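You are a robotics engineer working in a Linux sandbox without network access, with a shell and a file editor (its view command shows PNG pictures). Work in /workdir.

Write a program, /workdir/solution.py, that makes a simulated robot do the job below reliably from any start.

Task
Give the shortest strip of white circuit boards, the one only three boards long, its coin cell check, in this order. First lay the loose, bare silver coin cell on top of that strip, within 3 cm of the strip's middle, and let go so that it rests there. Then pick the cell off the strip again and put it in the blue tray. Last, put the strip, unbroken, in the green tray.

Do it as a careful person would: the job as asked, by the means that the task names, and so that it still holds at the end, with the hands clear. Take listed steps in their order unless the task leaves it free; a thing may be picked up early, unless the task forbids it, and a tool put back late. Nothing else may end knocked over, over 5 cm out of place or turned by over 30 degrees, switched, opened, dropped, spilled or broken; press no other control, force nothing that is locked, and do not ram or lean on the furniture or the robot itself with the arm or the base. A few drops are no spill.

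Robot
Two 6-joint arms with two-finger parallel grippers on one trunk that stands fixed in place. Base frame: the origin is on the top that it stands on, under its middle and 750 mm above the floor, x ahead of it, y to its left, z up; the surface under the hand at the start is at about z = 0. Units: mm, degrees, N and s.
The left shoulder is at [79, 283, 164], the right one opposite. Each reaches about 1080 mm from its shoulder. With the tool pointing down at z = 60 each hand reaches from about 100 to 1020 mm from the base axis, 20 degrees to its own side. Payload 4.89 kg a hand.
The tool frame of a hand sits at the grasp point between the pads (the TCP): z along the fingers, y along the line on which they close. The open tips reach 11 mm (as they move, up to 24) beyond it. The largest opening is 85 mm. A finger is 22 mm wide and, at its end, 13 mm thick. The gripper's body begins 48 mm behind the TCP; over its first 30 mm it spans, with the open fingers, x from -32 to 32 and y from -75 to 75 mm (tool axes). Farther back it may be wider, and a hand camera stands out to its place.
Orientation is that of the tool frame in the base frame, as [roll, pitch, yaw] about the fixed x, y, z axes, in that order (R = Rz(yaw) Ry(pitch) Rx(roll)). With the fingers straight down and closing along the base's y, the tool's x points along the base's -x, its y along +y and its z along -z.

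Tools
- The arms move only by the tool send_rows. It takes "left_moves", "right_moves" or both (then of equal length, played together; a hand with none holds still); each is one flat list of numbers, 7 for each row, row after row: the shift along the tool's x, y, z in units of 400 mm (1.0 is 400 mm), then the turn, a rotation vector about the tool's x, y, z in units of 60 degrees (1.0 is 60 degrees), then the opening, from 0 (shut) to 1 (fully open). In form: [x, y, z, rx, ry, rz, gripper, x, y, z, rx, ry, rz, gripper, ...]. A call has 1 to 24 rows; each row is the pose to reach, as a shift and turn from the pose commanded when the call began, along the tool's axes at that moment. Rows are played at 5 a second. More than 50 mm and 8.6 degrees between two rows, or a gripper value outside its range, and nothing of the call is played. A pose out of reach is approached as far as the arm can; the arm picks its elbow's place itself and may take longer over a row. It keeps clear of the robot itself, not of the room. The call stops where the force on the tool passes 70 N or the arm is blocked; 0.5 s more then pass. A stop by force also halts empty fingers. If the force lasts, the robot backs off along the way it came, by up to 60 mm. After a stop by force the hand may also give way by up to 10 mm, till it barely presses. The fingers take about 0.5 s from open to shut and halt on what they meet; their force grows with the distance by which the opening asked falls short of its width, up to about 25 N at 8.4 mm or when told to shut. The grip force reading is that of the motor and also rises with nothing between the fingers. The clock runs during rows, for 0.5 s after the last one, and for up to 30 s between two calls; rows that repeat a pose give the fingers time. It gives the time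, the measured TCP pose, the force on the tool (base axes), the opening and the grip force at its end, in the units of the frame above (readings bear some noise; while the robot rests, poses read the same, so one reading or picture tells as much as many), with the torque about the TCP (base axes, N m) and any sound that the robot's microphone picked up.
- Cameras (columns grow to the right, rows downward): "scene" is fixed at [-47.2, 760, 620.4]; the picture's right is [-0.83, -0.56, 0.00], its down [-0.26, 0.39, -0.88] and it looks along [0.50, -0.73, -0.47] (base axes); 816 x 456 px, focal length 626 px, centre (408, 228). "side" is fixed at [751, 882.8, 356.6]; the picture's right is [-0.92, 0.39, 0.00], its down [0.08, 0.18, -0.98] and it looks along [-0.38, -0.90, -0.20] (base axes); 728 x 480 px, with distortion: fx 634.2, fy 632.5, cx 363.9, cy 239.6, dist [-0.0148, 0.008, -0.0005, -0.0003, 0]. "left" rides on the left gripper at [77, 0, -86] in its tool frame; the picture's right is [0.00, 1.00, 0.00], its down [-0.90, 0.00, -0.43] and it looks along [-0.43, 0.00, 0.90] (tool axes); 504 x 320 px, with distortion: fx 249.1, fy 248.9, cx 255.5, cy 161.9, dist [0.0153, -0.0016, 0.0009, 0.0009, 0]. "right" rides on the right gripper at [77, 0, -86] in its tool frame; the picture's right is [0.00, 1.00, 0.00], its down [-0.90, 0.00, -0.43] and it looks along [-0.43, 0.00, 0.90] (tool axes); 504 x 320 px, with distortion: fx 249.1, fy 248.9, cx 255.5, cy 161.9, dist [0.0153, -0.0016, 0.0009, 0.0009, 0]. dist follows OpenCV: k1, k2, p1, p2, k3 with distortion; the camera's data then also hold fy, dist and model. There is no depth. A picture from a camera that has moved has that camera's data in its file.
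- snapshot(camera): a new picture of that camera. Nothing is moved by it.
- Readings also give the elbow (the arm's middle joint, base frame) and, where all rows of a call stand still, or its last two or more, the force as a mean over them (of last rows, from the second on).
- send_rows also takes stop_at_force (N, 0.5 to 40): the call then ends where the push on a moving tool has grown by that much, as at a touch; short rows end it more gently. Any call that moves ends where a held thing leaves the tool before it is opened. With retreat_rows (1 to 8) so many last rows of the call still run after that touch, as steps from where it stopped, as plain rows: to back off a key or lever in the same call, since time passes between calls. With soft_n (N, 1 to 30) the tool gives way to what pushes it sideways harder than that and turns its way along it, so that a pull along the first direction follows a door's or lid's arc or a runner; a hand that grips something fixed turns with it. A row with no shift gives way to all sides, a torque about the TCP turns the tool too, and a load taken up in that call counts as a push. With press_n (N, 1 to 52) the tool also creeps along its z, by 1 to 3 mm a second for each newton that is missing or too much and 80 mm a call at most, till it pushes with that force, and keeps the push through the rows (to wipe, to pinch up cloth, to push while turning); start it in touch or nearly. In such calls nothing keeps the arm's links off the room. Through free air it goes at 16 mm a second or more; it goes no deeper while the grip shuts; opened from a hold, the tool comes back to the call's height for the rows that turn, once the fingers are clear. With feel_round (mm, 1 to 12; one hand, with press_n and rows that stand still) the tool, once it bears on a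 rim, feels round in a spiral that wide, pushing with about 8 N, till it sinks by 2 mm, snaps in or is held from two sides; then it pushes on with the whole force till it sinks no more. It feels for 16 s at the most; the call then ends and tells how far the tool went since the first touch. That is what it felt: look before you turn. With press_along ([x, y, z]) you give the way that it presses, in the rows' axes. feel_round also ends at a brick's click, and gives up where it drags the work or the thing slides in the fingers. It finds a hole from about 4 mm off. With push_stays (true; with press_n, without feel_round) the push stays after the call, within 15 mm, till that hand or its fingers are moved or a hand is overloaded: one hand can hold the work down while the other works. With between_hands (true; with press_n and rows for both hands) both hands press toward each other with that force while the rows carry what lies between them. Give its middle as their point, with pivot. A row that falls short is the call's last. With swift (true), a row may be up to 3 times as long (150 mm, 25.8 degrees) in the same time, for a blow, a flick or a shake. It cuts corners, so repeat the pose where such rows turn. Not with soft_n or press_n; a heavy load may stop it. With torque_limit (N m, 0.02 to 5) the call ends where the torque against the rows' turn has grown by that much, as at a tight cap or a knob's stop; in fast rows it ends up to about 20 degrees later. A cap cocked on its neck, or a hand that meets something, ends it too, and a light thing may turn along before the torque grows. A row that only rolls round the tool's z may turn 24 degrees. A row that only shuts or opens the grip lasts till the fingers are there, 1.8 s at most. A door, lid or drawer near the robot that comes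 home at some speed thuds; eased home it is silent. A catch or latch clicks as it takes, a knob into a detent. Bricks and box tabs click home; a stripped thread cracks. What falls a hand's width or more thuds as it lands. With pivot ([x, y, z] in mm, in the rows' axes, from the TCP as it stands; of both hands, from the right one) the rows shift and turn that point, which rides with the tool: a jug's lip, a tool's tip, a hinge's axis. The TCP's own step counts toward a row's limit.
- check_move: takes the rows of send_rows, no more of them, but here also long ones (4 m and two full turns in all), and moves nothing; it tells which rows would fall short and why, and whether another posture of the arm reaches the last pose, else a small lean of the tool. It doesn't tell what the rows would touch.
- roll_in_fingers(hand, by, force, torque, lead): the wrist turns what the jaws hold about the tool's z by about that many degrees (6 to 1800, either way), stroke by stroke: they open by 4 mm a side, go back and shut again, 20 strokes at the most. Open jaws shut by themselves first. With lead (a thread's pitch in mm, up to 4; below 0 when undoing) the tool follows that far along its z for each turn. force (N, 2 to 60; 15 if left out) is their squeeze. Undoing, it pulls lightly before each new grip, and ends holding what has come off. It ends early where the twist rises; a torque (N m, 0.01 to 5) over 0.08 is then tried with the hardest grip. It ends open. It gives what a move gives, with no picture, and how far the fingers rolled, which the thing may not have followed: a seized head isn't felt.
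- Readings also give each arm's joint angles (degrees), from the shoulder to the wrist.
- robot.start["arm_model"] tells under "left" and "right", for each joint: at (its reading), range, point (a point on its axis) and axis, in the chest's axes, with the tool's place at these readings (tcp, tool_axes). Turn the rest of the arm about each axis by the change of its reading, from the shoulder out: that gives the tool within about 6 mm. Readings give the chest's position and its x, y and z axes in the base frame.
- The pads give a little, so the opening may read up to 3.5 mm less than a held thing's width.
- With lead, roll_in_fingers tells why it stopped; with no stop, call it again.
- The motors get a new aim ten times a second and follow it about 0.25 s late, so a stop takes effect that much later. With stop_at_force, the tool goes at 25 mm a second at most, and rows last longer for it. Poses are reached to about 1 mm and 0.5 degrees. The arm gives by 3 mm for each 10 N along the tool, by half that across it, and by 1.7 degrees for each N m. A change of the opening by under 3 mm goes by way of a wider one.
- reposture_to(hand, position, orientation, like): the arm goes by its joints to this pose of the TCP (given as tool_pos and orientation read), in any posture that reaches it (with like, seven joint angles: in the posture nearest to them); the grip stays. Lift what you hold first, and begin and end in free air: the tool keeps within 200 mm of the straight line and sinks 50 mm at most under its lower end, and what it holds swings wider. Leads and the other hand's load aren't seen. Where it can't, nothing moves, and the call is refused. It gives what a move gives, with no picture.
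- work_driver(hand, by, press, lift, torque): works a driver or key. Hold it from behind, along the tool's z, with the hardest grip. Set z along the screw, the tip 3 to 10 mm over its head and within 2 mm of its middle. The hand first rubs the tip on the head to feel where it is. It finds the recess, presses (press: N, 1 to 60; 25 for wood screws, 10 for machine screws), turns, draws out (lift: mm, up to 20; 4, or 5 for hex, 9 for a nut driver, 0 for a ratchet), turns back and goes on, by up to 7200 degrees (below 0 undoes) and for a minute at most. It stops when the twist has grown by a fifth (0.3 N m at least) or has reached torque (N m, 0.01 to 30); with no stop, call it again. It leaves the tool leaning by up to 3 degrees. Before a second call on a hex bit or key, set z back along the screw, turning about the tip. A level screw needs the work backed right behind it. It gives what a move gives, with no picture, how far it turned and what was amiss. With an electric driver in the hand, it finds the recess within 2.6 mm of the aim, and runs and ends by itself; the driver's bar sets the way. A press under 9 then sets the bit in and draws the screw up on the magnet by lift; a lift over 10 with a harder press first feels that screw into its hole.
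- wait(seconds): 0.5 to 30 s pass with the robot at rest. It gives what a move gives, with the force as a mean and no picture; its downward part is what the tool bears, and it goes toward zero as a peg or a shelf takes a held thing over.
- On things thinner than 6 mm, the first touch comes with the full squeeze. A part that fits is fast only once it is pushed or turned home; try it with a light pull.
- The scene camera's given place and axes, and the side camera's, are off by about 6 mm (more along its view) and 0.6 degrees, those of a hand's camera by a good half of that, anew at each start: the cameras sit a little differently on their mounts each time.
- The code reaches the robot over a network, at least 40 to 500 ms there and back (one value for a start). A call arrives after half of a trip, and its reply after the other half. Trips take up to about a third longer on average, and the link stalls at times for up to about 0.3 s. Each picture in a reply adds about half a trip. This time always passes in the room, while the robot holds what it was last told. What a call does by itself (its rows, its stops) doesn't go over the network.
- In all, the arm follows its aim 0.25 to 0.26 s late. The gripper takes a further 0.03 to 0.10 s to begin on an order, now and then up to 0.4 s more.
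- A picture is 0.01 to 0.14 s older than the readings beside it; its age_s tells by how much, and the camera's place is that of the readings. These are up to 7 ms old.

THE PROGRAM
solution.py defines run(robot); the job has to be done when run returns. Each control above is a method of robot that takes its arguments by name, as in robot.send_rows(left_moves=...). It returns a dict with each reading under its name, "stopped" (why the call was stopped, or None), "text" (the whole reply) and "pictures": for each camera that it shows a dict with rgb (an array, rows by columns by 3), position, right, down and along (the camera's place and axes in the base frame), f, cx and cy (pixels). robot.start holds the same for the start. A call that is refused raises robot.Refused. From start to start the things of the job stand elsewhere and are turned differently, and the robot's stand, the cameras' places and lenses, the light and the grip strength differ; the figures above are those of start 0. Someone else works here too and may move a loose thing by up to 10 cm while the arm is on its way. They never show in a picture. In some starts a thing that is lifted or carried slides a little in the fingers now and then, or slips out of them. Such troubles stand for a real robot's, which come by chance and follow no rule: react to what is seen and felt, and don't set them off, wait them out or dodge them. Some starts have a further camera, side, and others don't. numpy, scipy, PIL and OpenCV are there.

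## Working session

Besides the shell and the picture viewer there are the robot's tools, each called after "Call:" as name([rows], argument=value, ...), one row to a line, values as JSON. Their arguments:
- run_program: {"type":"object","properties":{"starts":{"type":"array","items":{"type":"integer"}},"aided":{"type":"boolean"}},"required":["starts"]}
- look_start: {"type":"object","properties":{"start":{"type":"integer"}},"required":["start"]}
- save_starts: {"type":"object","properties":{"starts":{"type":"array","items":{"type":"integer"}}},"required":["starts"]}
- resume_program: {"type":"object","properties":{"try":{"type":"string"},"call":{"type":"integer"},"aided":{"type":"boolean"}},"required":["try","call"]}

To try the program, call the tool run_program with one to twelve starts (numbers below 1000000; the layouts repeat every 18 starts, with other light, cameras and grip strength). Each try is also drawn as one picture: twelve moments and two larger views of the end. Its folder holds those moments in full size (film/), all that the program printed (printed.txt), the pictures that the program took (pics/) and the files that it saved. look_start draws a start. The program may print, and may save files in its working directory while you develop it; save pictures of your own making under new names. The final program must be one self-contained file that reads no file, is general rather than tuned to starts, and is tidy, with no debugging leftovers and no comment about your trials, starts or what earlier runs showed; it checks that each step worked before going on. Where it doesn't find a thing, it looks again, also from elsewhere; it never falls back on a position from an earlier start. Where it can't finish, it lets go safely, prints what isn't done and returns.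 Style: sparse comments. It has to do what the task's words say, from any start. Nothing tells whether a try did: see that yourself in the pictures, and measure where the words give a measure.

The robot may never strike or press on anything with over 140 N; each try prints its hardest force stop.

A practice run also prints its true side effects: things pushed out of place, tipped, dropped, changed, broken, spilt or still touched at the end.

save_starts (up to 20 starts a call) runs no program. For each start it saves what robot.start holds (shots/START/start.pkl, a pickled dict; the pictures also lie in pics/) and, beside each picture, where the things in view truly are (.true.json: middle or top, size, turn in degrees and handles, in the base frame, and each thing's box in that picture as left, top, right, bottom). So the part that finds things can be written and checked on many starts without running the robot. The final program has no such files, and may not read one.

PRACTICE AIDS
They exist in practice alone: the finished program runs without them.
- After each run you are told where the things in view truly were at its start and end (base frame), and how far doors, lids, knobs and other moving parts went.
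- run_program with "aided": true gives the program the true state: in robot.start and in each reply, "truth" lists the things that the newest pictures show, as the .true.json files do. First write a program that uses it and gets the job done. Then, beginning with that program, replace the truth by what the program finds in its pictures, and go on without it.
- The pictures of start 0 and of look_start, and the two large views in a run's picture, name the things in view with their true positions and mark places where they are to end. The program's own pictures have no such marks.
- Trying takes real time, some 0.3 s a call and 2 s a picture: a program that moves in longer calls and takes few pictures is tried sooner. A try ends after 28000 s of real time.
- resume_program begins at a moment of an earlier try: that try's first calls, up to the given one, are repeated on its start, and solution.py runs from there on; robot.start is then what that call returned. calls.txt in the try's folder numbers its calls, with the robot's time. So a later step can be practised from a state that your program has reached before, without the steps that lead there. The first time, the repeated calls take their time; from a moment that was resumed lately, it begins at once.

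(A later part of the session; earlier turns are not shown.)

Call:
run_program(starts=[10,11,12,13,14,15,16,17], aided=true)

```text
start 10: the program ran to its end; ended at 179 s after 99 calls; force stops 0; side effects: none; picture: runs/013_start10/film.png
truly, at the start (base frame, mm): coin cell middle [653.0, 132.0, 2.0], turned 143.0 degrees; shortest circuit board strip middle [560.0, -13.0, 3.0], turned 9.0 degrees; parts tray middle [695.0, -220.0, 18.0], turned 90.0 degrees; parts tray middle [675.0, -50.0, 18.0], turned 90.0 degrees; camera rig middle [614.0, 227.0, 22.0], turned 90.0 degrees; clipper lever middle [625.0, -315.0, 7.0], turned to -0.0 degrees (shut 0.0, open 35.0); nail clipper middle [624.0, -316.0, 3.0], turned to 0.0 degrees (shut -100.0, open 100.0); strip of 12 circuit boards middle [555.0, 362.0, 3.0], turned -123.0 degrees; door key middle [635.0, -338.0, 1.0], turned to 0.0 degrees (shut -100.0, open 100.0); key bunch middle [612.0, -349.0, 2.0], turned 90.0 degrees; camera lead middle [516.0, 265.0, 12.0]; strip of 10 circuit boards middle [537.0, 374.0, 9.0], turned -125.0 degrees; camera lead middle [523.0, 269.0, 3.0]; camera lead middle [514.0, 253.0, 11.0]; plastic pry pick middle [619.0, -371.0, 2.0], turned 90.0 degrees; camera lead middle [730.0, 120.0, 3.0]
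truly, at the end (base frame, mm): coin cell middle [694.0, -221.0, 6.0], turned 32.0 degrees; shortest circuit board strip middle [674.0, -53.0, 7.0], turned 0.0 degrees; parts tray middle [695.0, -220.0, 18.0], turned 90.0 degrees; parts tray middle [675.0, -50.0, 18.0], turned 90.0 degrees; camera lead plug middle [739.0, 20.0, 3.0], turned 90.0 degrees; strip of 7 circuit boards middle [491.0, 474.0, 22.0], turned -127.0 degrees; strip of 13 circuit boards middle [526.0, 452.0, 16.0], turned -123.0 degrees; strip of 13 circuit boards middle [544.0, 440.0, 9.0], turned -125.0 degrees; camera lead middle [730.0, 120.0, 3.0]; tester arm middle [362.0, 657.0, 55.0], turned to -40.0 degrees (shut -40.0, open 0.0); power bank lead middle [414.0, 354.0, 6.0]; strip of 14 circuit boards middle [559.0, 469.0, 3.0], turned 54.0 degrees; strip of 14 circuit boards middle [553.0, 421.0, 3.0], turned -125.0 degrees; record button middle [435.0, 283.0, 42.0], slid to -0.0 (shut 0.0, open 2.0); strip of 10 circuit boards middle [537.0, 374.0, 9.0], turned -125.0 degrees; strip of 14 circuit boards middle [583.0, 500.0, 3.0], turned -126.0 degrees
truly, parts that move: clipper lever turns from 0 (shut) to 35 (open) degrees: -0 at the start, -0 to -0 on the way, -0 at the end; nail clipper turns from -100 (shut) to 100 (open) degrees: 0 at the start, 0 to 0 on the way, 0 at the end; door key turns from -100 (shut) to 100 (open) degrees: 0 at the start, 0 to 0 on the way, 0 at the end; tester arm turns from -40 (shut) to 0 (open) degrees: -40 at the start, -40 to -40 on the way, -40 at the end; fan rotor turns from 0 (shut) to 360 (open) degrees: 0 at the start, 0 to 0 on the way, 0 at the end; record button slides from 0 (shut) to 2 (open) mm: -0 at the start, -0 to -0 on the way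, -0 at the end; socket switch turns from -11 (shut) to 11 (open) degrees: -11 at the start, -11 to -11 on the way, -11 at the end; key link turns from -80 (shut) to 80 (open) degrees: 0 at the start, 0 to 0 on the way, 0 at the end
Done: the cell was laid on the strip and is in the blue tray; the strip is in the green tray.

start 11: the program ran to its end; ended at 175 s after 98 calls; force stops 0; side effects: none; picture: runs/013_start11/film.png
truly, at the start (base frame, mm): coin cell middle [485.0, 205.0, 2.0], turned 149.0 degrees; shortest circuit board strip middle [510.0, 137.0, 3.0], turned 9.0 degrees; parts tray middle [645.0, -70.0, 18.0], turned 90.0 degrees; parts tray middle [625.0, 100.0, 18.0], turned 90.0 degrees; camera rig middle [564.0, 377.0, 22.0], turned 90.0 degrees; clipper lever middle [575.0, -165.0, 7.0], turned to -0.0 degrees (shut 0.0, open 35.0); nail clipper middle [574.0, -166.0, 3.0], turned to 0.0 degrees (shut -100.0, open 100.0); camera lead middle [495.0, 346.0, 3.0]; door key middle [585.0, -188.0, 1.0], turned to 0.0 degrees (shut -100.0, open 100.0); key bunch middle [562.0, -199.0, 2.0], turned 90.0 degrees; camera lead middle [680.0, 270.0, 3.0]; camera lead middle [466.0, 415.0, 12.0]; camera lead middle [464.0, 403.0, 11.0]; plastic pry pick middle [569.0, -221.0, 2.0], turned 90.0 degrees; camera lead middle [473.0, 419.0, 3.0]; strip of 13 circuit boards middle [366.0, -168.0, 27.0], turned 74.0 degrees
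truly, at the end (base frame, mm): coin cell middle [642.0, -71.0, 6.0], turned 180.0 degrees; shortest circuit board strip middle [626.0, 99.0, 7.0], turned 0.0 degrees; parts tray middle [645.0, -70.0, 18.0], turned 90.0 degrees; parts tray middle [625.0, 100.0, 18.0], turned 90.0 degrees; camera lead plug middle [689.0, 170.0, 3.0], turned 90.0 degrees; parts tray middle [410.0, -560.0, 18.0], turned 87.0 degrees; camera lead middle [680.0, 270.0, 3.0]; fume fan middle [363.0, 165.0, 60.0], turned 92.0 degrees; fan rotor middle [362.0, 165.0, 60.0], turned to 0.0 degrees (shut 0.0, open 360.0); camera rig middle [564.0, 377.0, 22.0], turned 90.0 degrees; small circuit board middle [443.0, 271.0, 3.0], turned -155.0 degrees; clipper lever middle [575.0, -165.0, 7.0], turned to -0.0 degrees (shut 0.0, open 35.0); nail clipper middle [574.0, -166.0, 3.0], turned to 0.0 degrees (shut -100.0, open 100.0); strip of 6 circuit boards middle [352.0, 100.0, 17.0], turned -86.0 degrees; strip of 14 circuit boards middle [372.0, -236.0, 3.0], turned -93.0 degrees; door key middle [585.0, -188.0, 1.0], turned to 0.0 degrees (shut -100.0, open 100.0)
truly, parts that move: clipper lever turns from 0 (shut) to 35 (open) degrees: -0 at the start, -0 to -0 on the way, -0 at the end; nail clipper turns from -100 (shut) to 100 (open) degrees: 0 at the start, 0 to 0 on the way, 0 at the end; door key turns from -100 (shut) to 100 (open) degrees: 0 at the start, 0 to 0 on the way, 0 at the end; record button slides from 0 (shut) to 2 (open) mm: -0 at the start, -0 to -0 on the way, -0 at the end; fan rotor turns from 0 (shut) to 360 (open) degrees: 0 at the start, 0 to 0 on the way, 0 at the end; socket switch turns from -11 (shut) to 11 (open) degrees: -11 at the start, -11 to -11 on the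 way, -11 at the end; key link turns from -80 (shut) to 80 (open) degrees: 0 at the start, 0 to 0 on the way, 0 at the end
Done: the cell was laid on the strip and is in the blue tray; the strip is in the green tray.

start 12: the program ran to its end; ended at 182 s after 100 calls; force stops 0; side effects: none; picture: runs/013_start12/film.png
truly, at the start (base frame, mm): coin cell middle [493.0, -8.0, 2.0], turned 75.0 degrees; shortest circuit board strip middle [510.0, 87.0, 3.0], turned 9.0 degrees; parts tray middle [645.0, -120.0, 18.0], turned 90.0 degrees; parts tray middle [625.0, 50.0, 18.0], turned 90.0 degrees; clipper lever middle [575.0, -215.0, 7.0], turned to -0.0 degrees (shut 0.0, open 35.0); plastic pry pick middle [569.0, -271.0, 2.0], turned 90.0 degrees; key bunch middle [562.0, -249.0, 2.0], turned 90.0 degrees; mobile phone middle [609.0, -304.0, 5.0], turned 122.0 degrees; door key middle [585.0, -238.0, 1.0], turned to 0.0 degrees (shut -100.0, open 100.0); nail clipper middle [574.0, -216.0, 3.0], turned to 0.0 degrees (shut -100.0, open 100.0); strip of 13 circuit boards middle [387.0, -246.0, 15.0], turned -94.0 degrees; strip of 14 circuit boards middle [393.0, -250.0, 3.0], turned -92.0 degrees; strip of 13 circuit boards middle [385.0, -257.0, 9.0], turned 88.0 degrees; strip of 14 circuit boards middle [390.0, -215.0, 9.0], turned 91.0 degrees; strip of 14 circuit boards middle [379.0, -210.0, 16.0], turned -91.0 degrees; strip of 13 circuit boards middle [366.0, -218.0, 27.0], turned 74.0 degrees
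truly, at the end (base frame, mm): coin cell middle [644.0, -122.0, 6.0], turned 65.0 degrees; shortest circuit board strip middle [624.0, 47.0, 7.0], turned 0.0 degrees; parts tray middle [645.0, -120.0, 18.0], turned 90.0 degrees; parts tray middle [625.0, 50.0, 18.0], turned 90.0 degrees; camera lead plug middle [689.0, 120.0, 3.0], turned 90.0 degrees; parts tray middle [410.0, -610.0, 18.0], turned 87.0 degrees; camera lead middle [680.0, 220.0, 3.0]; fume fan middle [363.0, 115.0, 60.0], turned 92.0 degrees; strip of 14 circuit boards middle [372.0, -286.0, 3.0], turned -93.0 degrees; fan rotor middle [362.0, 115.0, 60.0], turned to 0.0 degrees (shut 0.0, open 360.0); strip of 13 circuit boards middle [385.0, -257.0, 9.0], turned 88.0 degrees; strip of 13 circuit boards middle [387.0, -246.0, 15.0], turned -94.0 degrees; camera rig middle [564.0, 327.0, 22.0], turned 90.0 degrees; small circuit board middle [443.0, 221.0, 3.0], turned -155.0 degrees; strip of 14 circuit boards middle [393.0, -250.0, 3.0], turned -92.0 degrees; clipper lever middle [575.0, -215.0, 7.0], turned to -0.0 degrees (shut 0.0, open 35.0)
truly, parts that move: clipper lever turns from 0 (shut) to 35 (open) degrees: -0 at the start, -0 to -0 on the way, -0 at the end; door key turns from -100 (shut) to 100 (open) degrees: 0 at the start, 0 to 0 on the way, 0 at the end; nail clipper turns from -100 (shut) to 100 (open) degrees: 0 at the start, 0 to 0 on the way, 0 at the end; record button slides from 0 (shut) to 2 (open) mm: -0 at the start, -0 to -0 on the way, -0 at the end; fan rotor turns from 0 (shut) to 360 (open) degrees: 0 at the start, 0 to 0 on the way, 0 at the end; socket switch turns from -11 (shut) to 11 (open) degrees: -11 at the start, -11 to -11 on the way, -11 at the end
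Done: the cell was laid on the strip and is in the blue tray; the strip is in the green tray.

start 13: the program ran to its end; ended at 173 s after 98 calls; force stops 0; side effects: none; picture: runs/013_start13/film.png
truly, at the start (base frame, mm): coin cell middle [608.0, 285.0, 2.0], turned 156.0 degrees; shortest circuit board strip middle [510.0, 137.0, 3.0], turned 9.0 degrees; parts tray middle [645.0, -70.0, 18.0], turned 90.0 degrees; parts tray middle [625.0, 100.0, 18.0], turned 90.0 degrees; clipper lever middle [575.0, -165.0, 7.0], turned to -0.0 degrees (shut 0.0, open 35.0); nail clipper middle [574.0, -166.0, 3.0], turned to 0.0 degrees (shut -100.0, open 100.0); key bunch middle [562.0, -199.0, 2.0], turned 90.0 degrees; door key middle [585.0, -188.0, 1.0], turned to 0.0 degrees (shut -100.0, open 100.0); plastic pry pick middle [569.0, -221.0, 2.0], turned 90.0 degrees; mobile phone middle [609.0, -254.0, 5.0], turned 122.0 degrees; strip of 14 circuit boards middle [379.0, -160.0, 16.0], turned -91.0 degrees; strip of 13 circuit boards middle [366.0, -168.0, 27.0], turned 74.0 degrees; strip of 13 circuit boards middle [387.0, -196.0, 15.0], turned -94.0 degrees; strip of 14 circuit boards middle [390.0, -165.0, 9.0], turned 91.0 degrees; strip of 15 circuit boards middle [392.0, -121.0, 4.0], turned -87.0 degrees; strip of 15 circuit boards middle [392.0, -158.0, 3.0], turned -89.0 degrees
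truly, at the end (base frame, mm): coin cell middle [644.0, -71.0, 6.0], turned 36.0 degrees; shortest circuit board strip middle [626.0, 97.0, 7.0], turned 0.0 degrees; parts tray middle [645.0, -70.0, 18.0], turned 90.0 degrees; parts tray middle [625.0, 100.0, 18.0], turned 90.0 degrees; camera lead plug middle [689.0, 170.0, 3.0], turned 90.0 degrees; parts tray middle [410.0, -560.0, 18.0], turned 87.0 degrees; camera lead middle [680.0, 270.0, 3.0]; fume fan middle [363.0, 165.0, 60.0], turned 92.0 degrees; fan rotor middle [362.0, 165.0, 60.0], turned to 0.0 degrees (shut 0.0, open 360.0); camera rig middle [564.0, 377.0, 22.0], turned 90.0 degrees; small circuit board middle [443.0, 271.0, 3.0], turned -155.0 degrees; clipper lever middle [575.0, -165.0, 7.0], turned to -0.0 degrees (shut 0.0, open 35.0); nail clipper middle [574.0, -166.0, 3.0], turned to 0.0 degrees (shut -100.0, open 100.0); strip of 6 circuit boards middle [352.0, 100.0, 17.0], turned -86.0 degrees; strip of 14 circuit boards middle [372.0, -236.0, 3.0], turned -93.0 degrees; door key middle [585.0, -188.0, 1.0], turned to 0.0 degrees (shut -100.0, open 100.0)
truly, parts that move: clipper lever turns from 0 (shut) to 35 (open) degrees: -0 at the start, -0 to -0 on the way, -0 at the end; nail clipper turns from -100 (shut) to 100 (open) degrees: 0 at the start, 0 to 0 on the way, 0 at the end; door key turns from -100 (shut) to 100 (open) degrees: 0 at the start, 0 to 0 on the way, 0 at the end; record button slides from 0 (shut) to 2 (open) mm: -0 at the start, -0 to -0 on the way, -0 at the end; fan rotor turns from 0 (shut) to 360 (open) degrees: 0 at the start, 0 to 0 on the way, 0 at the end; socket switch turns from -11 (shut) to 11 (open) degrees: -11 at the start, -11 to -11 on the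 way, -11 at the end; key link turns from -80 (shut) to 80 (open) degrees: 0 at the start, 0 to 0 on the way, 0 at the end
Done: the cell was laid on the strip and is in the blue tray; the strip is in the green tray.

start 14: the program ran to its end; ended at 409 s after 198 calls; force stops 0; side effects: none; picture: runs/013_start14/film.png
truly, at the start (base frame, mm): coin cell middle [593.0, 276.0, 2.0], turned 19.0 degrees; shortest circuit board strip middle [510.0, 137.0, 3.0], turned 9.0 degrees; parts tray middle [645.0, -70.0, 18.0], turned 90.0 degrees; parts tray middle [625.0, 100.0, 18.0], turned 90.0 degrees; clipper lever middle [575.0, -165.0, 7.0], turned to -0.0 degrees (shut 0.0, open 35.0); nail clipper middle [574.0, -166.0, 3.0], turned to 0.0 degrees (shut -100.0, open 100.0); key bunch middle [562.0, -199.0, 2.0], turned 90.0 degrees; door key middle [585.0, -188.0, 1.0], turned to 0.0 degrees (shut -100.0, open 100.0); plastic pry pick middle [569.0, -221.0, 2.0], turned 90.0 degrees; mobile phone middle [609.0, -254.0, 5.0], turned 122.0 degrees; strip of 13 circuit boards middle [366.0, -168.0, 27.0], turned 74.0 degrees; strip of 14 circuit boards middle [379.0, -160.0, 16.0], turned -91.0 degrees; strip of 13 circuit boards middle [387.0, -196.0, 15.0], turned -94.0 degrees; strip of 14 circuit boards middle [390.0, -165.0, 9.0], turned 91.0 degrees; strip of 14 circuit boards middle [373.0, -101.0, 17.0], turned -82.0 degrees; strip of 15 circuit boards middle [392.0, -121.0, 4.0], turned -87.0 degrees
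truly, at the end (base frame, mm): coin cell middle [641.0, -72.0, 6.0], turned 51.0 degrees; shortest circuit board strip middle [624.0, 98.0, 7.0], turned 0.0 degrees; parts tray middle [645.0, -71.0, 18.0], turned 90.0 degrees; parts tray middle [625.0, 100.0, 18.0], turned 90.0 degrees; camera lead plug middle [689.0, 170.0, 3.0], turned 90.0 degrees; parts tray middle [410.0, -560.0, 18.0], turned 87.0 degrees; camera lead middle [680.0, 270.0, 3.0]; fume fan middle [363.0, 165.0, 60.0], turned 92.0 degrees; fan rotor middle [362.0, 165.0, 60.0], turned to 0.0 degrees (shut 0.0, open 360.0); small circuit board middle [443.0, 271.0, 3.0], turned -155.0 degrees; camera rig middle [564.0, 377.0, 22.0], turned 89.0 degrees; clipper lever middle [575.0, -165.0, 7.0], turned to -0.0 degrees (shut 0.0, open 35.0); nail clipper middle [574.0, -166.0, 3.0], turned to 0.0 degrees (shut -100.0, open 100.0); strip of 14 circuit boards middle [372.0, -236.0, 3.0], turned -93.0 degrees; strip of 6 circuit boards middle [352.0, 100.0, 17.0], turned -86.0 degrees; door key middle [585.0, -188.0, 1.0], turned to 0.0 degrees (shut -100.0, open 100.0)
truly, parts that move: clipper lever turns from 0 (shut) to 35 (open) degrees: -0 at the start, -0 to -0 on the way, -0 at the end; nail clipper turns from -100 (shut) to 100 (open) degrees: 0 at the start, 0 to 0 on the way, 0 at the end; door key turns from -100 (shut) to 100 (open) degrees: 0 at the start, 0 to 0 on the way, 0 at the end; record button slides from 0 (shut) to 2 (open) mm: -0 at the start, -0 to -0 on the way, -0 at the end; fan rotor turns from 0 (shut) to 360 (open) degrees: 0 at the start, 0 to 0 on the way, 0 at the end; socket switch turns from -11 (shut) to 11 (open) degrees: -11 at the start, -11 to -11 on the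 way, -11 at the end; key link turns from -80 (shut) to 80 (open) degrees: 0 at the start, 0 to 0 on the way, 0 at the end
The cell slipped out of the fingers.
The cell slipped out of the fingers.
Done: the cell was laid on the strip and is in the blue tray; the strip is in the green tray.

start 15: the program ran to its end; ended at 210 s after 110 calls; force stops 0; side effects: none; picture: runs/013_start15/film.png
truly, at the start (base frame, mm): coin cell middle [635.0, 184.0, 2.0], turned -179.0 degrees; shortest circuit board strip middle [560.0, 87.0, 3.0], turned 9.0 degrees; parts tray middle [695.0, -120.0, 18.0], turned 90.0 degrees; parts tray middle [675.0, 50.0, 18.0], turned 90.0 degrees; camera rig middle [614.0, 327.0, 22.0], turned 90.0 degrees; camera lead middle [545.0, 296.0, 3.0]; camera lead middle [730.0, 220.0, 3.0]; camera lead middle [514.0, 353.0, 11.0]; camera lead middle [516.0, 365.0, 12.0]; camera lead middle [523.0, 369.0, 3.0]; bundled lead middle [481.0, 294.0, 11.0], turned 90.0 degrees; small circuit board middle [493.0, 221.0, 3.0], turned -155.0 degrees; record button middle [435.0, 383.0, 42.0], slid to -0.0 (shut 0.0, open 2.0); camera lead plug middle [739.0, 120.0, 3.0], turned 90.0 degrees; strip of 12 circuit boards middle [555.0, 462.0, 3.0], turned -123.0 degrees; recorder box middle [439.0, 382.0, 21.0], turned 70.0 degrees
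truly, at the end (base frame, mm): coin cell middle [694.0, -120.0, 6.0], turned 91.0 degrees; shortest circuit board strip middle [676.0, 48.0, 7.0], turned 0.0 degrees; parts tray middle [695.0, -120.0, 18.0], turned 90.0 degrees; parts tray middle [675.0, 50.0, 18.0], turned 90.0 degrees; camera lead plug middle [739.0, 120.0, 3.0], turned 90.0 degrees; record button middle [435.0, 383.0, 42.0], slid to -0.0 (shut 0.0, open 2.0); recorder box middle [439.0, 382.0, 21.0], turned 70.0 degrees; power bank lead middle [414.0, 454.0, 6.0]; strip of 7 circuit boards middle [491.0, 574.0, 22.0], turned -127.0 degrees; strip of 13 circuit boards middle [526.0, 552.0, 16.0], turned -123.0 degrees; strip of 10 circuit boards middle [537.0, 474.0, 9.0], turned -125.0 degrees; camera lead middle [730.0, 220.0, 3.0]; strip of 13 circuit boards middle [544.0, 540.0, 9.0], turned -125.0 degrees; strip of 12 circuit boards middle [555.0, 462.0, 3.0], turned -123.0 degrees; camera lead middle [516.0, 365.0, 12.0]; strip of 14 circuit boards middle [553.0, 521.0, 3.0], turned -125.0 degrees
truly, parts that move: record button slides from 0 (shut) to 2 (open) mm: -0 at the start, -0 to -0 on the way, -0 at the end; clipper lever turns from 0 (shut) to 35 (open) degrees: -0 at the start, -0 to -0 on the way, -0 at the end; door key turns from -100 (shut) to 100 (open) degrees: 0 at the start, 0 to 0 on the way, 0 at the end; nail clipper turns from -100 (shut) to 100 (open) degrees: 0 at the start, 0 to 0 on the way, 0 at the end; fan rotor turns from 0 (shut) to 360 (open) degrees: 0 at the start, 0 to 0 on the way, 0 at the end; socket switch turns from -11 (shut) to 11 (open) degrees: -11 at the start, -11 to -11 on the way, -11 at the end; key link turns from -80 (shut) to 80 (open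) degrees: 0 at the start, 0 to 0 on the way, 0 at the end
Done: the cell was laid on the strip and is in the blue tray; the strip is in the green tray.

start 16: the program ran to its end; ended at 254 s after 120 calls; force stops 0; side effects: none; picture: runs/013_start16/film.png
truly, at the start (base frame, mm): coin cell middle [519.0, 55.0, 2.0], turned -32.0 degrees; shortest circuit board strip middle [560.0, 87.0, 3.0], turned 9.0 degrees; parts tray middle [695.0, -120.0, 18.0], turned 90.0 degrees; parts tray middle [675.0, 50.0, 18.0], turned 90.0 degrees; camera rig middle [614.0, 327.0, 22.0], turned 90.0 degrees; camera lead middle [516.0, 365.0, 12.0]; camera lead middle [514.0, 353.0, 11.0]; camera lead middle [545.0, 296.0, 3.0]; record button middle [435.0, 383.0, 42.0], slid to -0.0 (shut 0.0, open 2.0); camera lead middle [523.0, 369.0, 3.0]; bundled lead middle [481.0, 294.0, 11.0], turned 90.0 degrees; strip of 14 circuit boards middle [423.0, -151.0, 17.0], turned -82.0 degrees; strip of 13 circuit boards middle [416.0, -218.0, 27.0], turned 74.0 degrees; recorder box middle [439.0, 382.0, 21.0], turned 70.0 degrees; strip of 15 circuit boards middle [431.0, -148.0, 9.0], turned -87.0 degrees; strip of 14 circuit boards middle [429.0, -210.0, 16.0], turned -91.0 degrees
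truly, at the end (base frame, mm): coin cell middle [694.0, -121.0, 6.0], turned -78.0 degrees; shortest circuit board strip middle [676.0, 48.0, 7.0], turned 0.0 degrees; parts tray middle [695.0, -120.0, 18.0], turned 90.0 degrees; parts tray middle [675.0, 50.0, 18.0], turned 90.0 degrees; camera lead plug middle [739.0, 120.0, 3.0], turned 90.0 degrees; record button middle [435.0, 383.0, 42.0], slid to -0.0 (shut 0.0, open 2.0); recorder box middle [439.0, 382.0, 21.0], turned 70.0 degrees; power bank lead middle [414.0, 454.0, 6.0]; strip of 10 circuit boards middle [537.0, 474.0, 9.0], turned -125.0 degrees; camera lead middle [730.0, 220.0, 3.0]; strip of 12 circuit boards middle [555.0, 462.0, 3.0], turned -123.0 degrees; camera lead middle [516.0, 365.0, 12.0]; camera lead middle [514.0, 353.0, 11.0]; power bank middle [289.0, 472.0, 11.0], turned 82.0 degrees; camera lead middle [523.0, 369.0, 3.0]; bundled lead middle [481.0, 294.0, 11.0], turned 90.0 degrees
truly, parts that move: record button slides from 0 (shut) to 2 (open) mm: -0 at the start, -0 to -0 on the way, -0 at the end; clipper lever turns from 0 (shut) to 35 (open) degrees: -0 at the start, -0 to -0 on the way, -0 at the end; nail clipper turns from -100 (shut) to 100 (open) degrees: 0 at the start, 0 to 0 on the way, 0 at the end; door key turns from -100 (shut) to 100 (open) degrees: 0 at the start, 0 to 0 on the way, 0 at the end; fan rotor turns from 0 (shut) to 360 (open) degrees: 0 at the start, 0 to 0 on the way, 0 at the end; socket switch turns from -11 (shut) to 11 (open) degrees: -11 at the start, -11 to -11 on the way, -11 at the end; key link turns from -80 (shut) to 80 (open) degrees: 0 at the start, 0 to 0 on the way, 0 at the end
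The cell slipped out of the fingers.
Done: the cell was laid on the strip and is in the blue tray; the strip is in the green tray.

start 17: the program ran to its end; ended at 189 s after 98 calls; force stops 0; side effects: none; picture: runs/013_start17/film.png
truly, at the start (base frame, mm): coin cell middle [474.0, 178.0, 2.0], turned -56.0 degrees; shortest circuit board strip middle [510.0, 137.0, 3.0], turned 9.0 degrees; parts tray middle [645.0, -70.0, 18.0], turned 90.0 degrees; parts tray middle [625.0, 100.0, 18.0], turned 90.0 degrees; camera rig middle [564.0, 377.0, 22.0], turned 90.0 degrees; clipper lever middle [575.0, -165.0, 7.0], turned to -0.0 degrees (shut 0.0, open 35.0); nail clipper middle [574.0, -166.0, 3.0], turned to 0.0 degrees (shut -100.0, open 100.0); key bunch middle [562.0, -199.0, 2.0], turned 90.0 degrees; door key middle [585.0, -188.0, 1.0], turned to 0.0 degrees (shut -100.0, open 100.0); camera lead middle [495.0, 346.0, 3.0]; plastic pry pick middle [569.0, -221.0, 2.0], turned 90.0 degrees; camera lead middle [466.0, 415.0, 12.0]; camera lead middle [464.0, 403.0, 11.0]; camera lead middle [473.0, 419.0, 3.0]; camera lead middle [680.0, 270.0, 3.0]; mobile phone middle [609.0, -254.0, 5.0], turned 122.0 degrees
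truly, at the end (base frame, mm): coin cell middle [644.0, -70.0, 6.0], turned -5.0 degrees; shortest circuit board strip middle [626.0, 100.0, 7.0], turned -1.0 degrees; parts tray middle [645.0, -70.0, 18.0], turned 90.0 degrees; parts tray middle [625.0, 100.0, 18.0], turned 90.0 degrees; camera lead plug middle [689.0, 170.0, 3.0], turned 90.0 degrees; parts tray middle [410.0, -560.0, 18.0], turned 87.0 degrees; camera lead middle [680.0, 270.0, 3.0]; fume fan middle [363.0, 165.0, 60.0], turned 92.0 degrees; fan rotor middle [362.0, 165.0, 60.0], turned to 0.0 degrees (shut 0.0, open 360.0); camera rig middle [564.0, 377.0, 22.0], turned 90.0 degrees; small circuit board middle [443.0, 271.0, 3.0], turned -155.0 degrees; clipper lever middle [575.0, -165.0, 7.0], turned to -0.0 degrees (shut 0.0, open 35.0); nail clipper middle [574.0, -166.0, 3.0], turned to 0.0 degrees (shut -100.0, open 100.0); strip of 14 circuit boards middle [372.0, -236.0, 3.0], turned -93.0 degrees; strip of 6 circuit boards middle [352.0, 100.0, 17.0], turned -86.0 degrees; door key middle [585.0, -188.0, 1.0], turned to 0.0 degrees (shut -100.0, open 100.0)
truly, parts that move: clipper lever turns from 0 (shut) to 35 (open) degrees: -0 at the start, -0 to -0 on the way, -0 at the end; nail clipper turns from -100 (shut) to 100 (open) degrees: 0 at the start, 0 to 0 on the way, 0 at the end; door key turns from -100 (shut) to 100 (open) degrees: 0 at the start, 0 to 0 on the way, 0 at the end; record button slides from 0 (shut) to 2 (open) mm: -0 at the start, -0 to -0 on the way, -0 at the end; fan rotor turns from 0 (shut) to 360 (open) degrees: 0 at the start, 0 to 0 on the way, 0 at the end; socket switch turns from -11 (shut) to 11 (open) degrees: -11 at the start, -11 to -11 on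 the way, -11 at the end; key link turns from -80 (shut) to 80 (open) degrees: 0 at the start, 0 to 0 on the way, 0 at the end
Done: the cell was laid on the strip and is in the blue tray; the strip is in the green tray.
```

```bash
cd /workdir; python3 ev.py 013
```

```text
013_start10 strip110:0.68 cell110:0.64 cell8:0.53 strip12:0.78 strip8:0.75 | 
013_start11 strip110:0.71 cell110:0.85 cell8:0.72 strip12:0.77 strip8:0.70 | 
013_start12 strip110:0.75 cell110:0.88 cell8:0.90 strip12:0.80 strip8:0.66 | 
013_start13 strip110:0.69 cell110:0.83 cell8:0.68 strip12:0.77 strip8:0.66 | #30 G(120,0,-8)
013_start14 strip110:0.61 cell110:0.30 cell8:0.76 strip12:0.78 strip8:0.70 | #30 G(90,-18,8), #42 LEFT, #49 see_cell 110=None, #51 see_cell 110=None, #53 see_cell 110=None, #55 see_cell 110=None, #55 survey (, #84 G(-90,18,-8), #87 back_off, #88 pick=F, #92 cell  moved 147, #94 cell  moved 150, #96 G(80,-18,8), #103 back_off, #104 pick=F, #108 cell  moved 148, #110 cell  moved 148, #112 G(70,0,-8), #145 LEFT, #152 in_tray=F
013_start15 strip110:0.70 cell110:0.77 cell8:0.55 strip12:0.68 strip8:0.71 | #35 back_off, #36 pick=F
013_start16 strip110:0.68 cell110:0.49 cell8:0.64 strip12:0.68 strip8:0.69 | #65 LEFT, #70 see_cell 110=None, #72 cell  moved 92, #74 in_tray=F
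013_start17 strip110:0.69 cell110:0.86 cell8:0.73 strip12:0.77 strip8:0.71 | 
```

```bash
cd /workdir && ls && wc -l p_*.py && cat p_head.py p_vis.py
```

```text
d1.py
d2.py
d3.py
ev.py
good_dev1.py
ld.py
lib0.py
mk.sh
p_dev.py
p_head.py
p_job.py
p_vis.py
pics
runs
shots
sm.sh
solution.py
start0
t1.py
t2.py
t3.py
t4.py
t5.py
t6.py
t7.py
t8.py
t9.py
truth.py
v
vis.py
   57 p_dev.py
   49 p_head.py
  484 p_job.py
  308 p_vis.py
  898 total
"""Coin cell check: the cell onto the three-board strip, the cell into the blue tray,
the strip into the green tray. Lengths are mm and angles degrees, in the base frame."""
from collections import namedtuple
from itertools import product

import cv2
import numpy as np
from scipy import ndimage as ndi
from scipy.spatial.transform import Rotation

CELL_RADIUS, CELL_HEIGHT = 10.0, 3.2
STRIP_WIDTH, STRIP_LENGTH, STRIP_HEIGHT = 34.0, 63.0, 6.0
TRAY_WIDTH, TRAY_LENGTH, TRAY_HEIGHT, TRAY_FLOOR = 110.0, 150.0, 35.0, 4.0
WORK_MIDDLE, WORK_HALF = (490.0, 0.0), (380.0, 560.0)

# A thing's width lies along its yaw, its length across it.
Place = namedtuple('Place', 'xy yaw score')


class Trouble(Exception):
    pass


def turned(points, yaw):
    c, s = np.cos(np.radians(yaw)), np.sin(np.radians(yaw))
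    return np.asarray(points, float) @ np.array([[c, s], [-s, c]])


def inside(place, xy, width, length):
    local = np.abs(turned(np.asarray(xy) - place.xy, -place.yaw))
    return (local[..., 0] <= width / 2) & (local[..., 1] <= length / 2)


def distance(a, b):
    return float(np.linalg.norm(np.asarray(a)[:2] - np.asarray(b)[:2]))


def reach(opening):
    """How far the finger tips stand beyond the TCP."""
    return np.sqrt(57.15 ** 2 - (opening / 2 - 5.7) ** 2) - 32.9


def finger_boxes(opening):
    """Pad and link of the finger on the tool's +y side, as ranges in x, y and z."""
    y, tip = opening / 2, reach(opening)
    return [((-11, 11), (y, y + 13), (tip - 38, tip)),
            ((-16, 16), (y, y + 33), (tip - 66, tip - 38))]


# ---------------------------------------------------------------- pictures

def disc(radius):
    return cv2.getStructuringElement(cv2.MORPH_ELLIPSE, (2 * radius + 1,) * 2)


def table_grid(middle, half, step, z):
    nx, ny = (np.broadcast_to(half, 2) / step).astype(int)
    x, y = np.meshgrid(np.arange(-nx, nx + 1), np.arange(-ny, ny + 1), indexing='ij')
    return np.dstack([middle[0] + x * step, middle[1] + y * step, np.full(x.shape, z)]).astype(np.float32)


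def edge_at(profile):
    step = np.maximum(np.diff(profile), 0) ** 2
    return (step * (np.arange(len(step)) + 0.5)).sum() / (step.sum() + 1e-9)


class Lens:
    """A hand camera's white level and mounting error, from pictures taken with open fingers."""
    PAD_DEPTH, TIP_DEPTH, TIP_DROP = 122.0, 117.0, 20.0

    def __init__(self, pictures, opening):
        stack = np.array([p['rgb'] for p in pictures], np.float32)
        pixels = stack[:, ::4, ::4].reshape(-1, 3)
        low, high = np.percentile(pixels.sum(1), [65, 90])
        self.white = np.median(pixels[(pixels.sum(1) >= low) & (pixels.sum(1) <= high)], 0)
        self.shift = np.zeros(3)
        brightest, p = stack.mean(3).max(0), pictures[0]
        try:
            (u0, v0), (u1, v1) = self.pad_marks(brightest), self.pad_marks(brightest[:, ::-1])
        except (IndexError, ValueError):
            return
        u1 = brightest.shape[1] - u1
        back = p['f'] * opening / (u1 - u0) - self.PAD_DEPTH
        shift = np.array([(p['cx'] - (u0 + u1) / 2) * (self.PAD_DEPTH + back) / p['f'],
                          self.TIP_DROP - ((v0 + v1) / 2 - p['cy']) * (self.TIP_DEPTH + back) / p['f'],
                          -back])
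        if abs(v0 - v1) < 4 and np.linalg.norm(shift) < 15:
            self.shift = shift

    @staticmethod
    def pad_marks(picture):
        """Innermost column and top row of the pad in the picture's left half."""
        part = picture[170:280, 100:230]
        dark, light = np.percentile(part, [10, 75])
        labels, _ = ndi.label(ndi.binary_opening(part < dark + 0.25 * (light - dark)))
        pad = labels == np.bincount(labels[labels > 0]).argmax()
        top = np.flatnonzero(pad.sum(1) >= 3)[0]
        corner = np.flatnonzero(pad[top + 1])[-1]
        inner = np.flatnonzero(pad[:top + 40].any(0))[-1]
        row = int(np.flatnonzero(pad[:, inner - 1]).mean())
        return (96.5 + inner + edge_at(part[row - 3:row + 4, inner - 4:inner + 7].mean(0)),
                161.5 + top + edge_at(-part[top - 9:top + 4, corner - 9:corner - 2].mean(1)))


class View:
    """A hand camera's picture, scaled so that the table top is white."""

    def __init__(self, picture, lens, tcp, turn, opening, load_length=0.0):
        self.rgb = np.asarray(picture['rgb'], np.float32) / lens.white
        self.axes = np.array([picture['right'], picture['down'], picture['along']], np.float32)
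        self.position = (picture['position'] + lens.shift @ self.axes).astype(np.float32)
        self.focal = np.float32([picture['f'], picture.get('fy', picture['f'])])
        self.centre = np.float32([picture['cx'], picture['cy']]) - 0.5
        self.dist = [float(k) for k in picture.get('dist', np.zeros(5))]
        fingers = np.zeros(self.rgb.shape[:2], np.uint8)
        boxes, tip = finger_boxes(opening), reach(opening)
        if load_length:
            boxes.append(((-load_length / 2 - 3, load_length / 2 + 3), (0, opening / 2), (tip - 10, tip)))
        for side in (-1, 1):
            for xs, ys, zs in boxes:
                corners = tcp + turn.apply([(x, side * y, z) for x in xs for y in ys for z in zs])
                cv2.fillConvexPoly(fingers, cv2.convexHull(self.project(corners).astype(np.int32)), 1)
        self.open = 1 - cv2.dilate(fingers, disc(6)).astype(np.float32)

    def project(self, points):
        q = (np.asarray(points, np.float32) - self.position) @ self.axes.T
        depth = np.maximum(q[..., 2], 1)
        x, y = np.clip(q[..., 0] / depth, -2, 2), np.clip(q[..., 1] / depth, -2, 2)
        k1, k2, p1, p2, k3 = self.dist
        r2 = x * x + y * y
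        k = 1 + r2 * (k1 + r2 * (k2 + r2 * k3))
        return np.stack([x * k + 2 * p1 * x * y + p2 * (r2 + 2 * x * x),
                         y * k + 2 * p2 * x * y + p1 * (r2 + 2 * y * y)], -1) * self.focal + self.centre

    def sample(self, grid, image=None):
        """The picture at the grid's points, and which of them it shows."""
        uv = self.project(grid)
        values = cv2.remap(self.rgb if image is None else image, uv, None, cv2.INTER_LINEAR,
                           borderMode=cv2.BORDER_REPLICATE)
        return values, cv2.remap(self.open, uv, None, cv2.INTER_LINEAR) > 0.99


def tint(rgb, colour):
    own, others = (2, [0, 1]) if colour == 'blue' else (1, [0, 2])
    return (rgb[..., own] - rgb[..., others].max(-1)) / (rgb[..., own] + 0.1) > 0.15


def coloured(rgb):
    return tint(rgb, 'blue') | tint(rgb, 'green')


def blur(image, sigma):
    return cv2.GaussianBlur(image, (0, 0), sigma)


def slopes(rgb, step):
    return np.gradient(blur(rgb, 0.6 / step), step, axis=(0, 1))


def offsets(half, step):
    n = int(half / step)
    return np.stack(np.mgrid[-n:n + 1, -n:n + 1], -1) * step


def mean_under(image, weights):
    return cv2.filter2D(image, -1, (weights / np.abs(weights).sum()).astype(np.float32))


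def best_two(maps):
    """Mean of the two best views at each point; -1 stands for not seen."""
    ranked = np.sort(maps, 0)
    if len(maps) == 1:
        return ranked[0]
    return np.where(ranked[-2] > -1, (ranked[-1] + ranked[-2]) / 2, ranked[-1] - 0.1)


def peaks(score, grid, least, count, apart):
    score, found = score.copy(), []
    while len(found) < count and score.max() > least:
        at = np.unravel_index(score.argmax(), score.shape)
        found.append((grid[at][:2].astype(float), float(score[at]), at))
        score[np.linalg.norm(grid[..., :2] - grid[at][:2], axis=-1) < apart] = -1
    return found


# ---------------------------------------------------------------- finding things

def rim_arcs(rgb, step):
    """How well each sixth of a 20 mm circle lies on an edge, and the edges' strength."""
    gx, gy = slopes(rgb, step)
    energy = (gx * gx + gy * gy).mean(2)
    straight, slanted = (g.mean(2) / (energy + 0.01 ** 2) for g in (gx * gx - gy * gy, 2 * gx * gy))
    spots = offsets(13, step)
    radius, angle = np.linalg.norm(spots, axis=-1), np.arctan2(spots[..., 1], spots[..., 0])
    arcs = []
    for way in np.radians(np.arange(0, 360, 60)):
        arc = np.exp(-0.5 * ((radius - CELL_RADIUS) / 0.7) ** 2) * np.maximum(np.cos(angle - way), 0) ** 2
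        arc /= arc.sum()
        arcs.append(cv2.filter2D(straight, -1, arc * np.cos(2 * angle))
                    + cv2.filter2D(slanted, -1, arc * np.sin(2 * angle)))
    return np.array(arcs), energy


def cell_score(view, grid, step):
    """High on a plain disc with a rim all round; cell holders have a slot and a board around them."""
    rgb, seen = view.sample(grid)
    arcs, energy = rim_arcs(rgb, step)
    radius = np.linalg.norm(offsets(21, step), axis=-1)
    around = mean_under(energy / (energy + 0.025 ** 2), (radius > 14) & (radius < 20))
    level = mean_under(rgb.mean(2), radius < 7.5)
    slot = mean_under(np.sqrt(energy), radius < 5) / (level + 0.05)
    hue = mean_under(coloured(rgb).astype(np.float32), radius < 7.5)
    score = arcs.min(0) - 0.4 * around - 6 * np.maximum(slot - 0.03, 0) - hue - 3 * np.maximum(0.3 - level, 0)
    seen = mean_under(seen.astype(np.float32), radius < 12) > 0.99
    return np.where(seen, np.maximum(score, -0.9), -1).astype(np.float32)


def find_rim(view, middle, half, z):
    """The cell's outline alone, for when it lies in the hand's shadow where it is expected."""
    step = 0.5
    grid = table_grid(middle, half + 15, step, z)
    rgb, _ = view.sample(grid)
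    arcs, _ = rim_arcs(rgb / np.median(rgb), step)
    score = np.where(np.linalg.norm(grid[..., :2] - middle, axis=-1) < half, (arcs.mean(0) + arcs.min(0)) / 2, -1)
    return [Place(xy, 0.0, value) for xy, value, _ in peaks(score, grid, 0.33, 1, 15)]


def find_cells(views, middle, half, z, least):
    step = 0.5 if np.max(half) < 100 else 1.25
    grid = table_grid(middle, np.add(half, 20), step, z)
    maps = [cell_score(view, grid, step) for view in views]
    if len(maps) > 1:
        maps = [cv2.dilate(m, disc(1)) for m in maps]
    score = best_two(maps)
    score[(np.abs(grid[..., :2] - middle[:2]) > half).any(-1)] = -1
    return [Place(xy, 0.0, value) for xy, value, _ in peaks(score, grid, least, 5, 15)]


def boardness(view, grid, step):
    """Near 1 on circuit boards: they are speckled, never brown like stains, and greenish unless they glare."""
    rgb, seen = view.sample(grid)
    rgb = blur(rgb, 0.6 / step)
    grey = rgb.mean(2)
    ground = blur(grey, 1.8 / step)
    rough = blur(np.minimum(np.abs(grey - ground) / (ground + 0.05), 0.04), 1.5 / step)
    soft = blur(rgb, 1.0 / step)
    green = (soft[..., 1] - soft[..., 0]) / (soft[..., 1] + 0.01)
    boards = np.interp(rough, (0.01, 0.022), (0, 1)) * np.interp(green, (-0.025, 0.0, 0.03), (0, 0.65, 1))
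    return np.where((ground < 0.25) | coloured(rgb), 0, boards).astype(np.float32), seen


def find_cell_on(view, strip, z):
    """On the strip the cell shows as a round gap in the boards."""
    step = 0.5
    grid = table_grid(strip.xy, 55, step, z)
    boards, seen = boardness(view, grid, step)
    shown = (seen & inside(strip, grid[..., :2], STRIP_WIDTH - 2, STRIP_LENGTH - 2)).astype(np.float32)
    radius = np.linalg.norm(offsets(15, step), axis=-1)
    within, beyond = (mean_under(boards * shown, part) / np.maximum(mean_under(shown, part), 0.2)
                      for part in (radius < CELL_RADIUS - 1, (radius > CELL_RADIUS + 1) & (radius < 15)))
    score = np.where(mean_under(shown, radius < CELL_RADIUS) > 0.5, beyond - within, -1)
    return [Place(xy, 0.0, value) for xy, value, _ in peaks(score, grid, 0.5, 1, 15)]


def find_strips(views, middle, half, z, least):
    """Boards that make up a 34 x 63 mm rectangle and go on at none of their sides."""
    step, turn = (1.0, 2) if np.max(half) < 100 else (2.0, 10)
    grid = table_grid(middle, np.add(half, 45), step, z)
    samples = [boardness(view, grid, step) for view in views]
    count = sum(seen.astype(np.float32) for _, seen in samples)
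    marks = sum(m * seen for m, seen in samples) / np.maximum(count, 1)
    unseen = (count == 0).astype(np.float32)
    around = np.maximum(marks, 0.5 * unseen)
    scores, yaws = [], np.arange(-90, 90, turn)
    for yaw in yaws:
        across, along = np.moveaxis(turned(offsets(50, step), -yaw), -1, 0)
        wide, long = np.abs(across) - STRIP_WIDTH / 2, np.abs(along) - STRIP_LENGTH / 2
        body = (wide < 0) & (long < 0)
        boards = [mean_under(marks, body & (np.abs(along - k * STRIP_LENGTH / 3) < STRIP_LENGTH / 6))
                  for k in (-1, 0, 1)]
        sides = [mean_under(around, (wide > 0) & (wide < 9) & (long < 0) & (across * k > 0)) for k in (-1, 1)]
        sides += [mean_under(around, (long > 0) & (long < 9) & (wide < 0) & (along * k > 0)) for k in (-1, 1)]
        scores.append((np.mean(boards, 0) + np.minimum(boards[0], boards[2])
                       - np.mean(sides, 0) - np.max(sides, 0)) / 2)
    score, best = np.max(scores, 0), np.argmax(scores, 0)
    score[(np.abs(grid[..., :2] - middle[:2]) > half).any(-1)] = -1
    return [Place(xy, float(yaws[best[at]]), value) for xy, value, at in peaks(score, grid, least, 3, 40)]


def find_tray(views, colour):
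    """The outline on which the views agree at the height of the rim."""
    step = 2.0
    grid = table_grid(WORK_MIDDLE, WORK_HALF, step, TRAY_HEIGHT)
    votes, count = np.zeros(grid.shape[:2]), np.zeros(grid.shape[:2])
    for view in views:
        rgb, seen = view.sample(grid)
        votes += seen & tint(rgb, colour)
        count += seen
    mask = cv2.morphologyEx((votes > 0.7 * count).astype(np.uint8), cv2.MORPH_OPEN, disc(1))
    best = None
    for outline in cv2.findContours(mask, cv2.RETR_EXTERNAL, cv2.CHAIN_APPROX_SIMPLE)[0]:
        xy, size, yaw = cv2.minAreaRect(grid[outline[:, 0, 1], outline[:, 0, 0], :2])
        misfit = abs(min(size) - TRAY_WIDTH) + abs(max(size) - TRAY_LENGTH)
        if misfit < 70 and (best is None or -misfit > best.score):
            best = Place(np.array(xy), yaw if size[0] < size[1] else yaw + 90, -misfit)
    return best


def clutter(view, middle, z):
    """Table points around a place that are not bare. Edges are judged in red, where stains are faint."""
    grid = table_grid(middle, 70, 1.0, z)
    rgb, seen = view.sample(grid)
    red = rgb[..., 0].copy()
    sharp = np.hypot(*slopes(red, 1.0)) > 0.06 * (blur(red, 1.5) + 0.1)
    dark = (rgb.mean(2) < 0.4) & ~coloured(rgb)
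    boards = cv2.erode(boardness(view, grid, 1.0)[0], disc(3)) > 0.5
    return grid[seen & (sharp | dark | boards)][:, :2]


class TallThings:
    """The space that dark things such as the fan may fill: what no view sees through."""
    STEP, RISE, LEVELS = 4.0, 8.0, np.arange(28.0, 133.0, 8.0)

    def __init__(self):
        self.grid = np.concatenate([table_grid(WORK_MIDDLE, WORK_HALF, self.STEP, z) for z in self.LEVELS])
        self.dark = np.zeros(self.grid.shape[:2], np.int32)
        self.free = np.zeros(self.grid.shape[:2], np.int32)
        self.room = None

    def add(self, view):
        grey = np.where(coloured(view.rgb), 1, view.rgb.mean(2))
        black = cv2.morphologyEx((grey < 0.33).astype(np.uint8), cv2.MORPH_OPEN, disc(1))
        bulk = cv2.morphologyEx(cv2.dilate(black, disc(14)) & (grey < 0.6), cv2.MORPH_CLOSE, disc(6))
        holes, _ = ndi.label(bulk == 0)
        bulk |= (np.bincount(holes.ravel()) < 3000)[holes]
        values, seen = view.sample(self.grid, bulk.astype(np.float32))
        self.dark += seen & (values > 0.2)
        self.free += seen & (values <= 0.2)
        self.room = None

    def filled(self):
        solid = (self.dark >= 2) & (self.free <= self.dark // 5)
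        layers = np.logical_and.accumulate(solid.reshape(len(self.LEVELS), -1, solid.shape[1]), 0).sum(0)
        layers = cv2.morphologyEx(layers.astype(np.uint8), cv2.MORPH_CLOSE, disc(5))
        return layers > np.arange(len(self.LEVELS))[:, None, None]

    def clearance(self, points):
        """Distance to the nearest tall thing; below 0 inside one."""
        if self.room is None:
            solid = np.pad(self.filled(), ((0, 5), (0, 0), (0, 0)))
            sizes = (self.RISE, self.STEP, self.STEP)
            self.room = (ndi.distance_transform_edt(~solid, sampling=sizes)
                         - ndi.distance_transform_edt(solid, sampling=sizes))
        index = ((points - self.grid[0, 0]) / (self.STEP, self.STEP, self.RISE))[..., [2, 0, 1]]
        return ndi.map_coordinates(self.room, np.moveaxis(index, -1, 0), order=1, mode='nearest')
```

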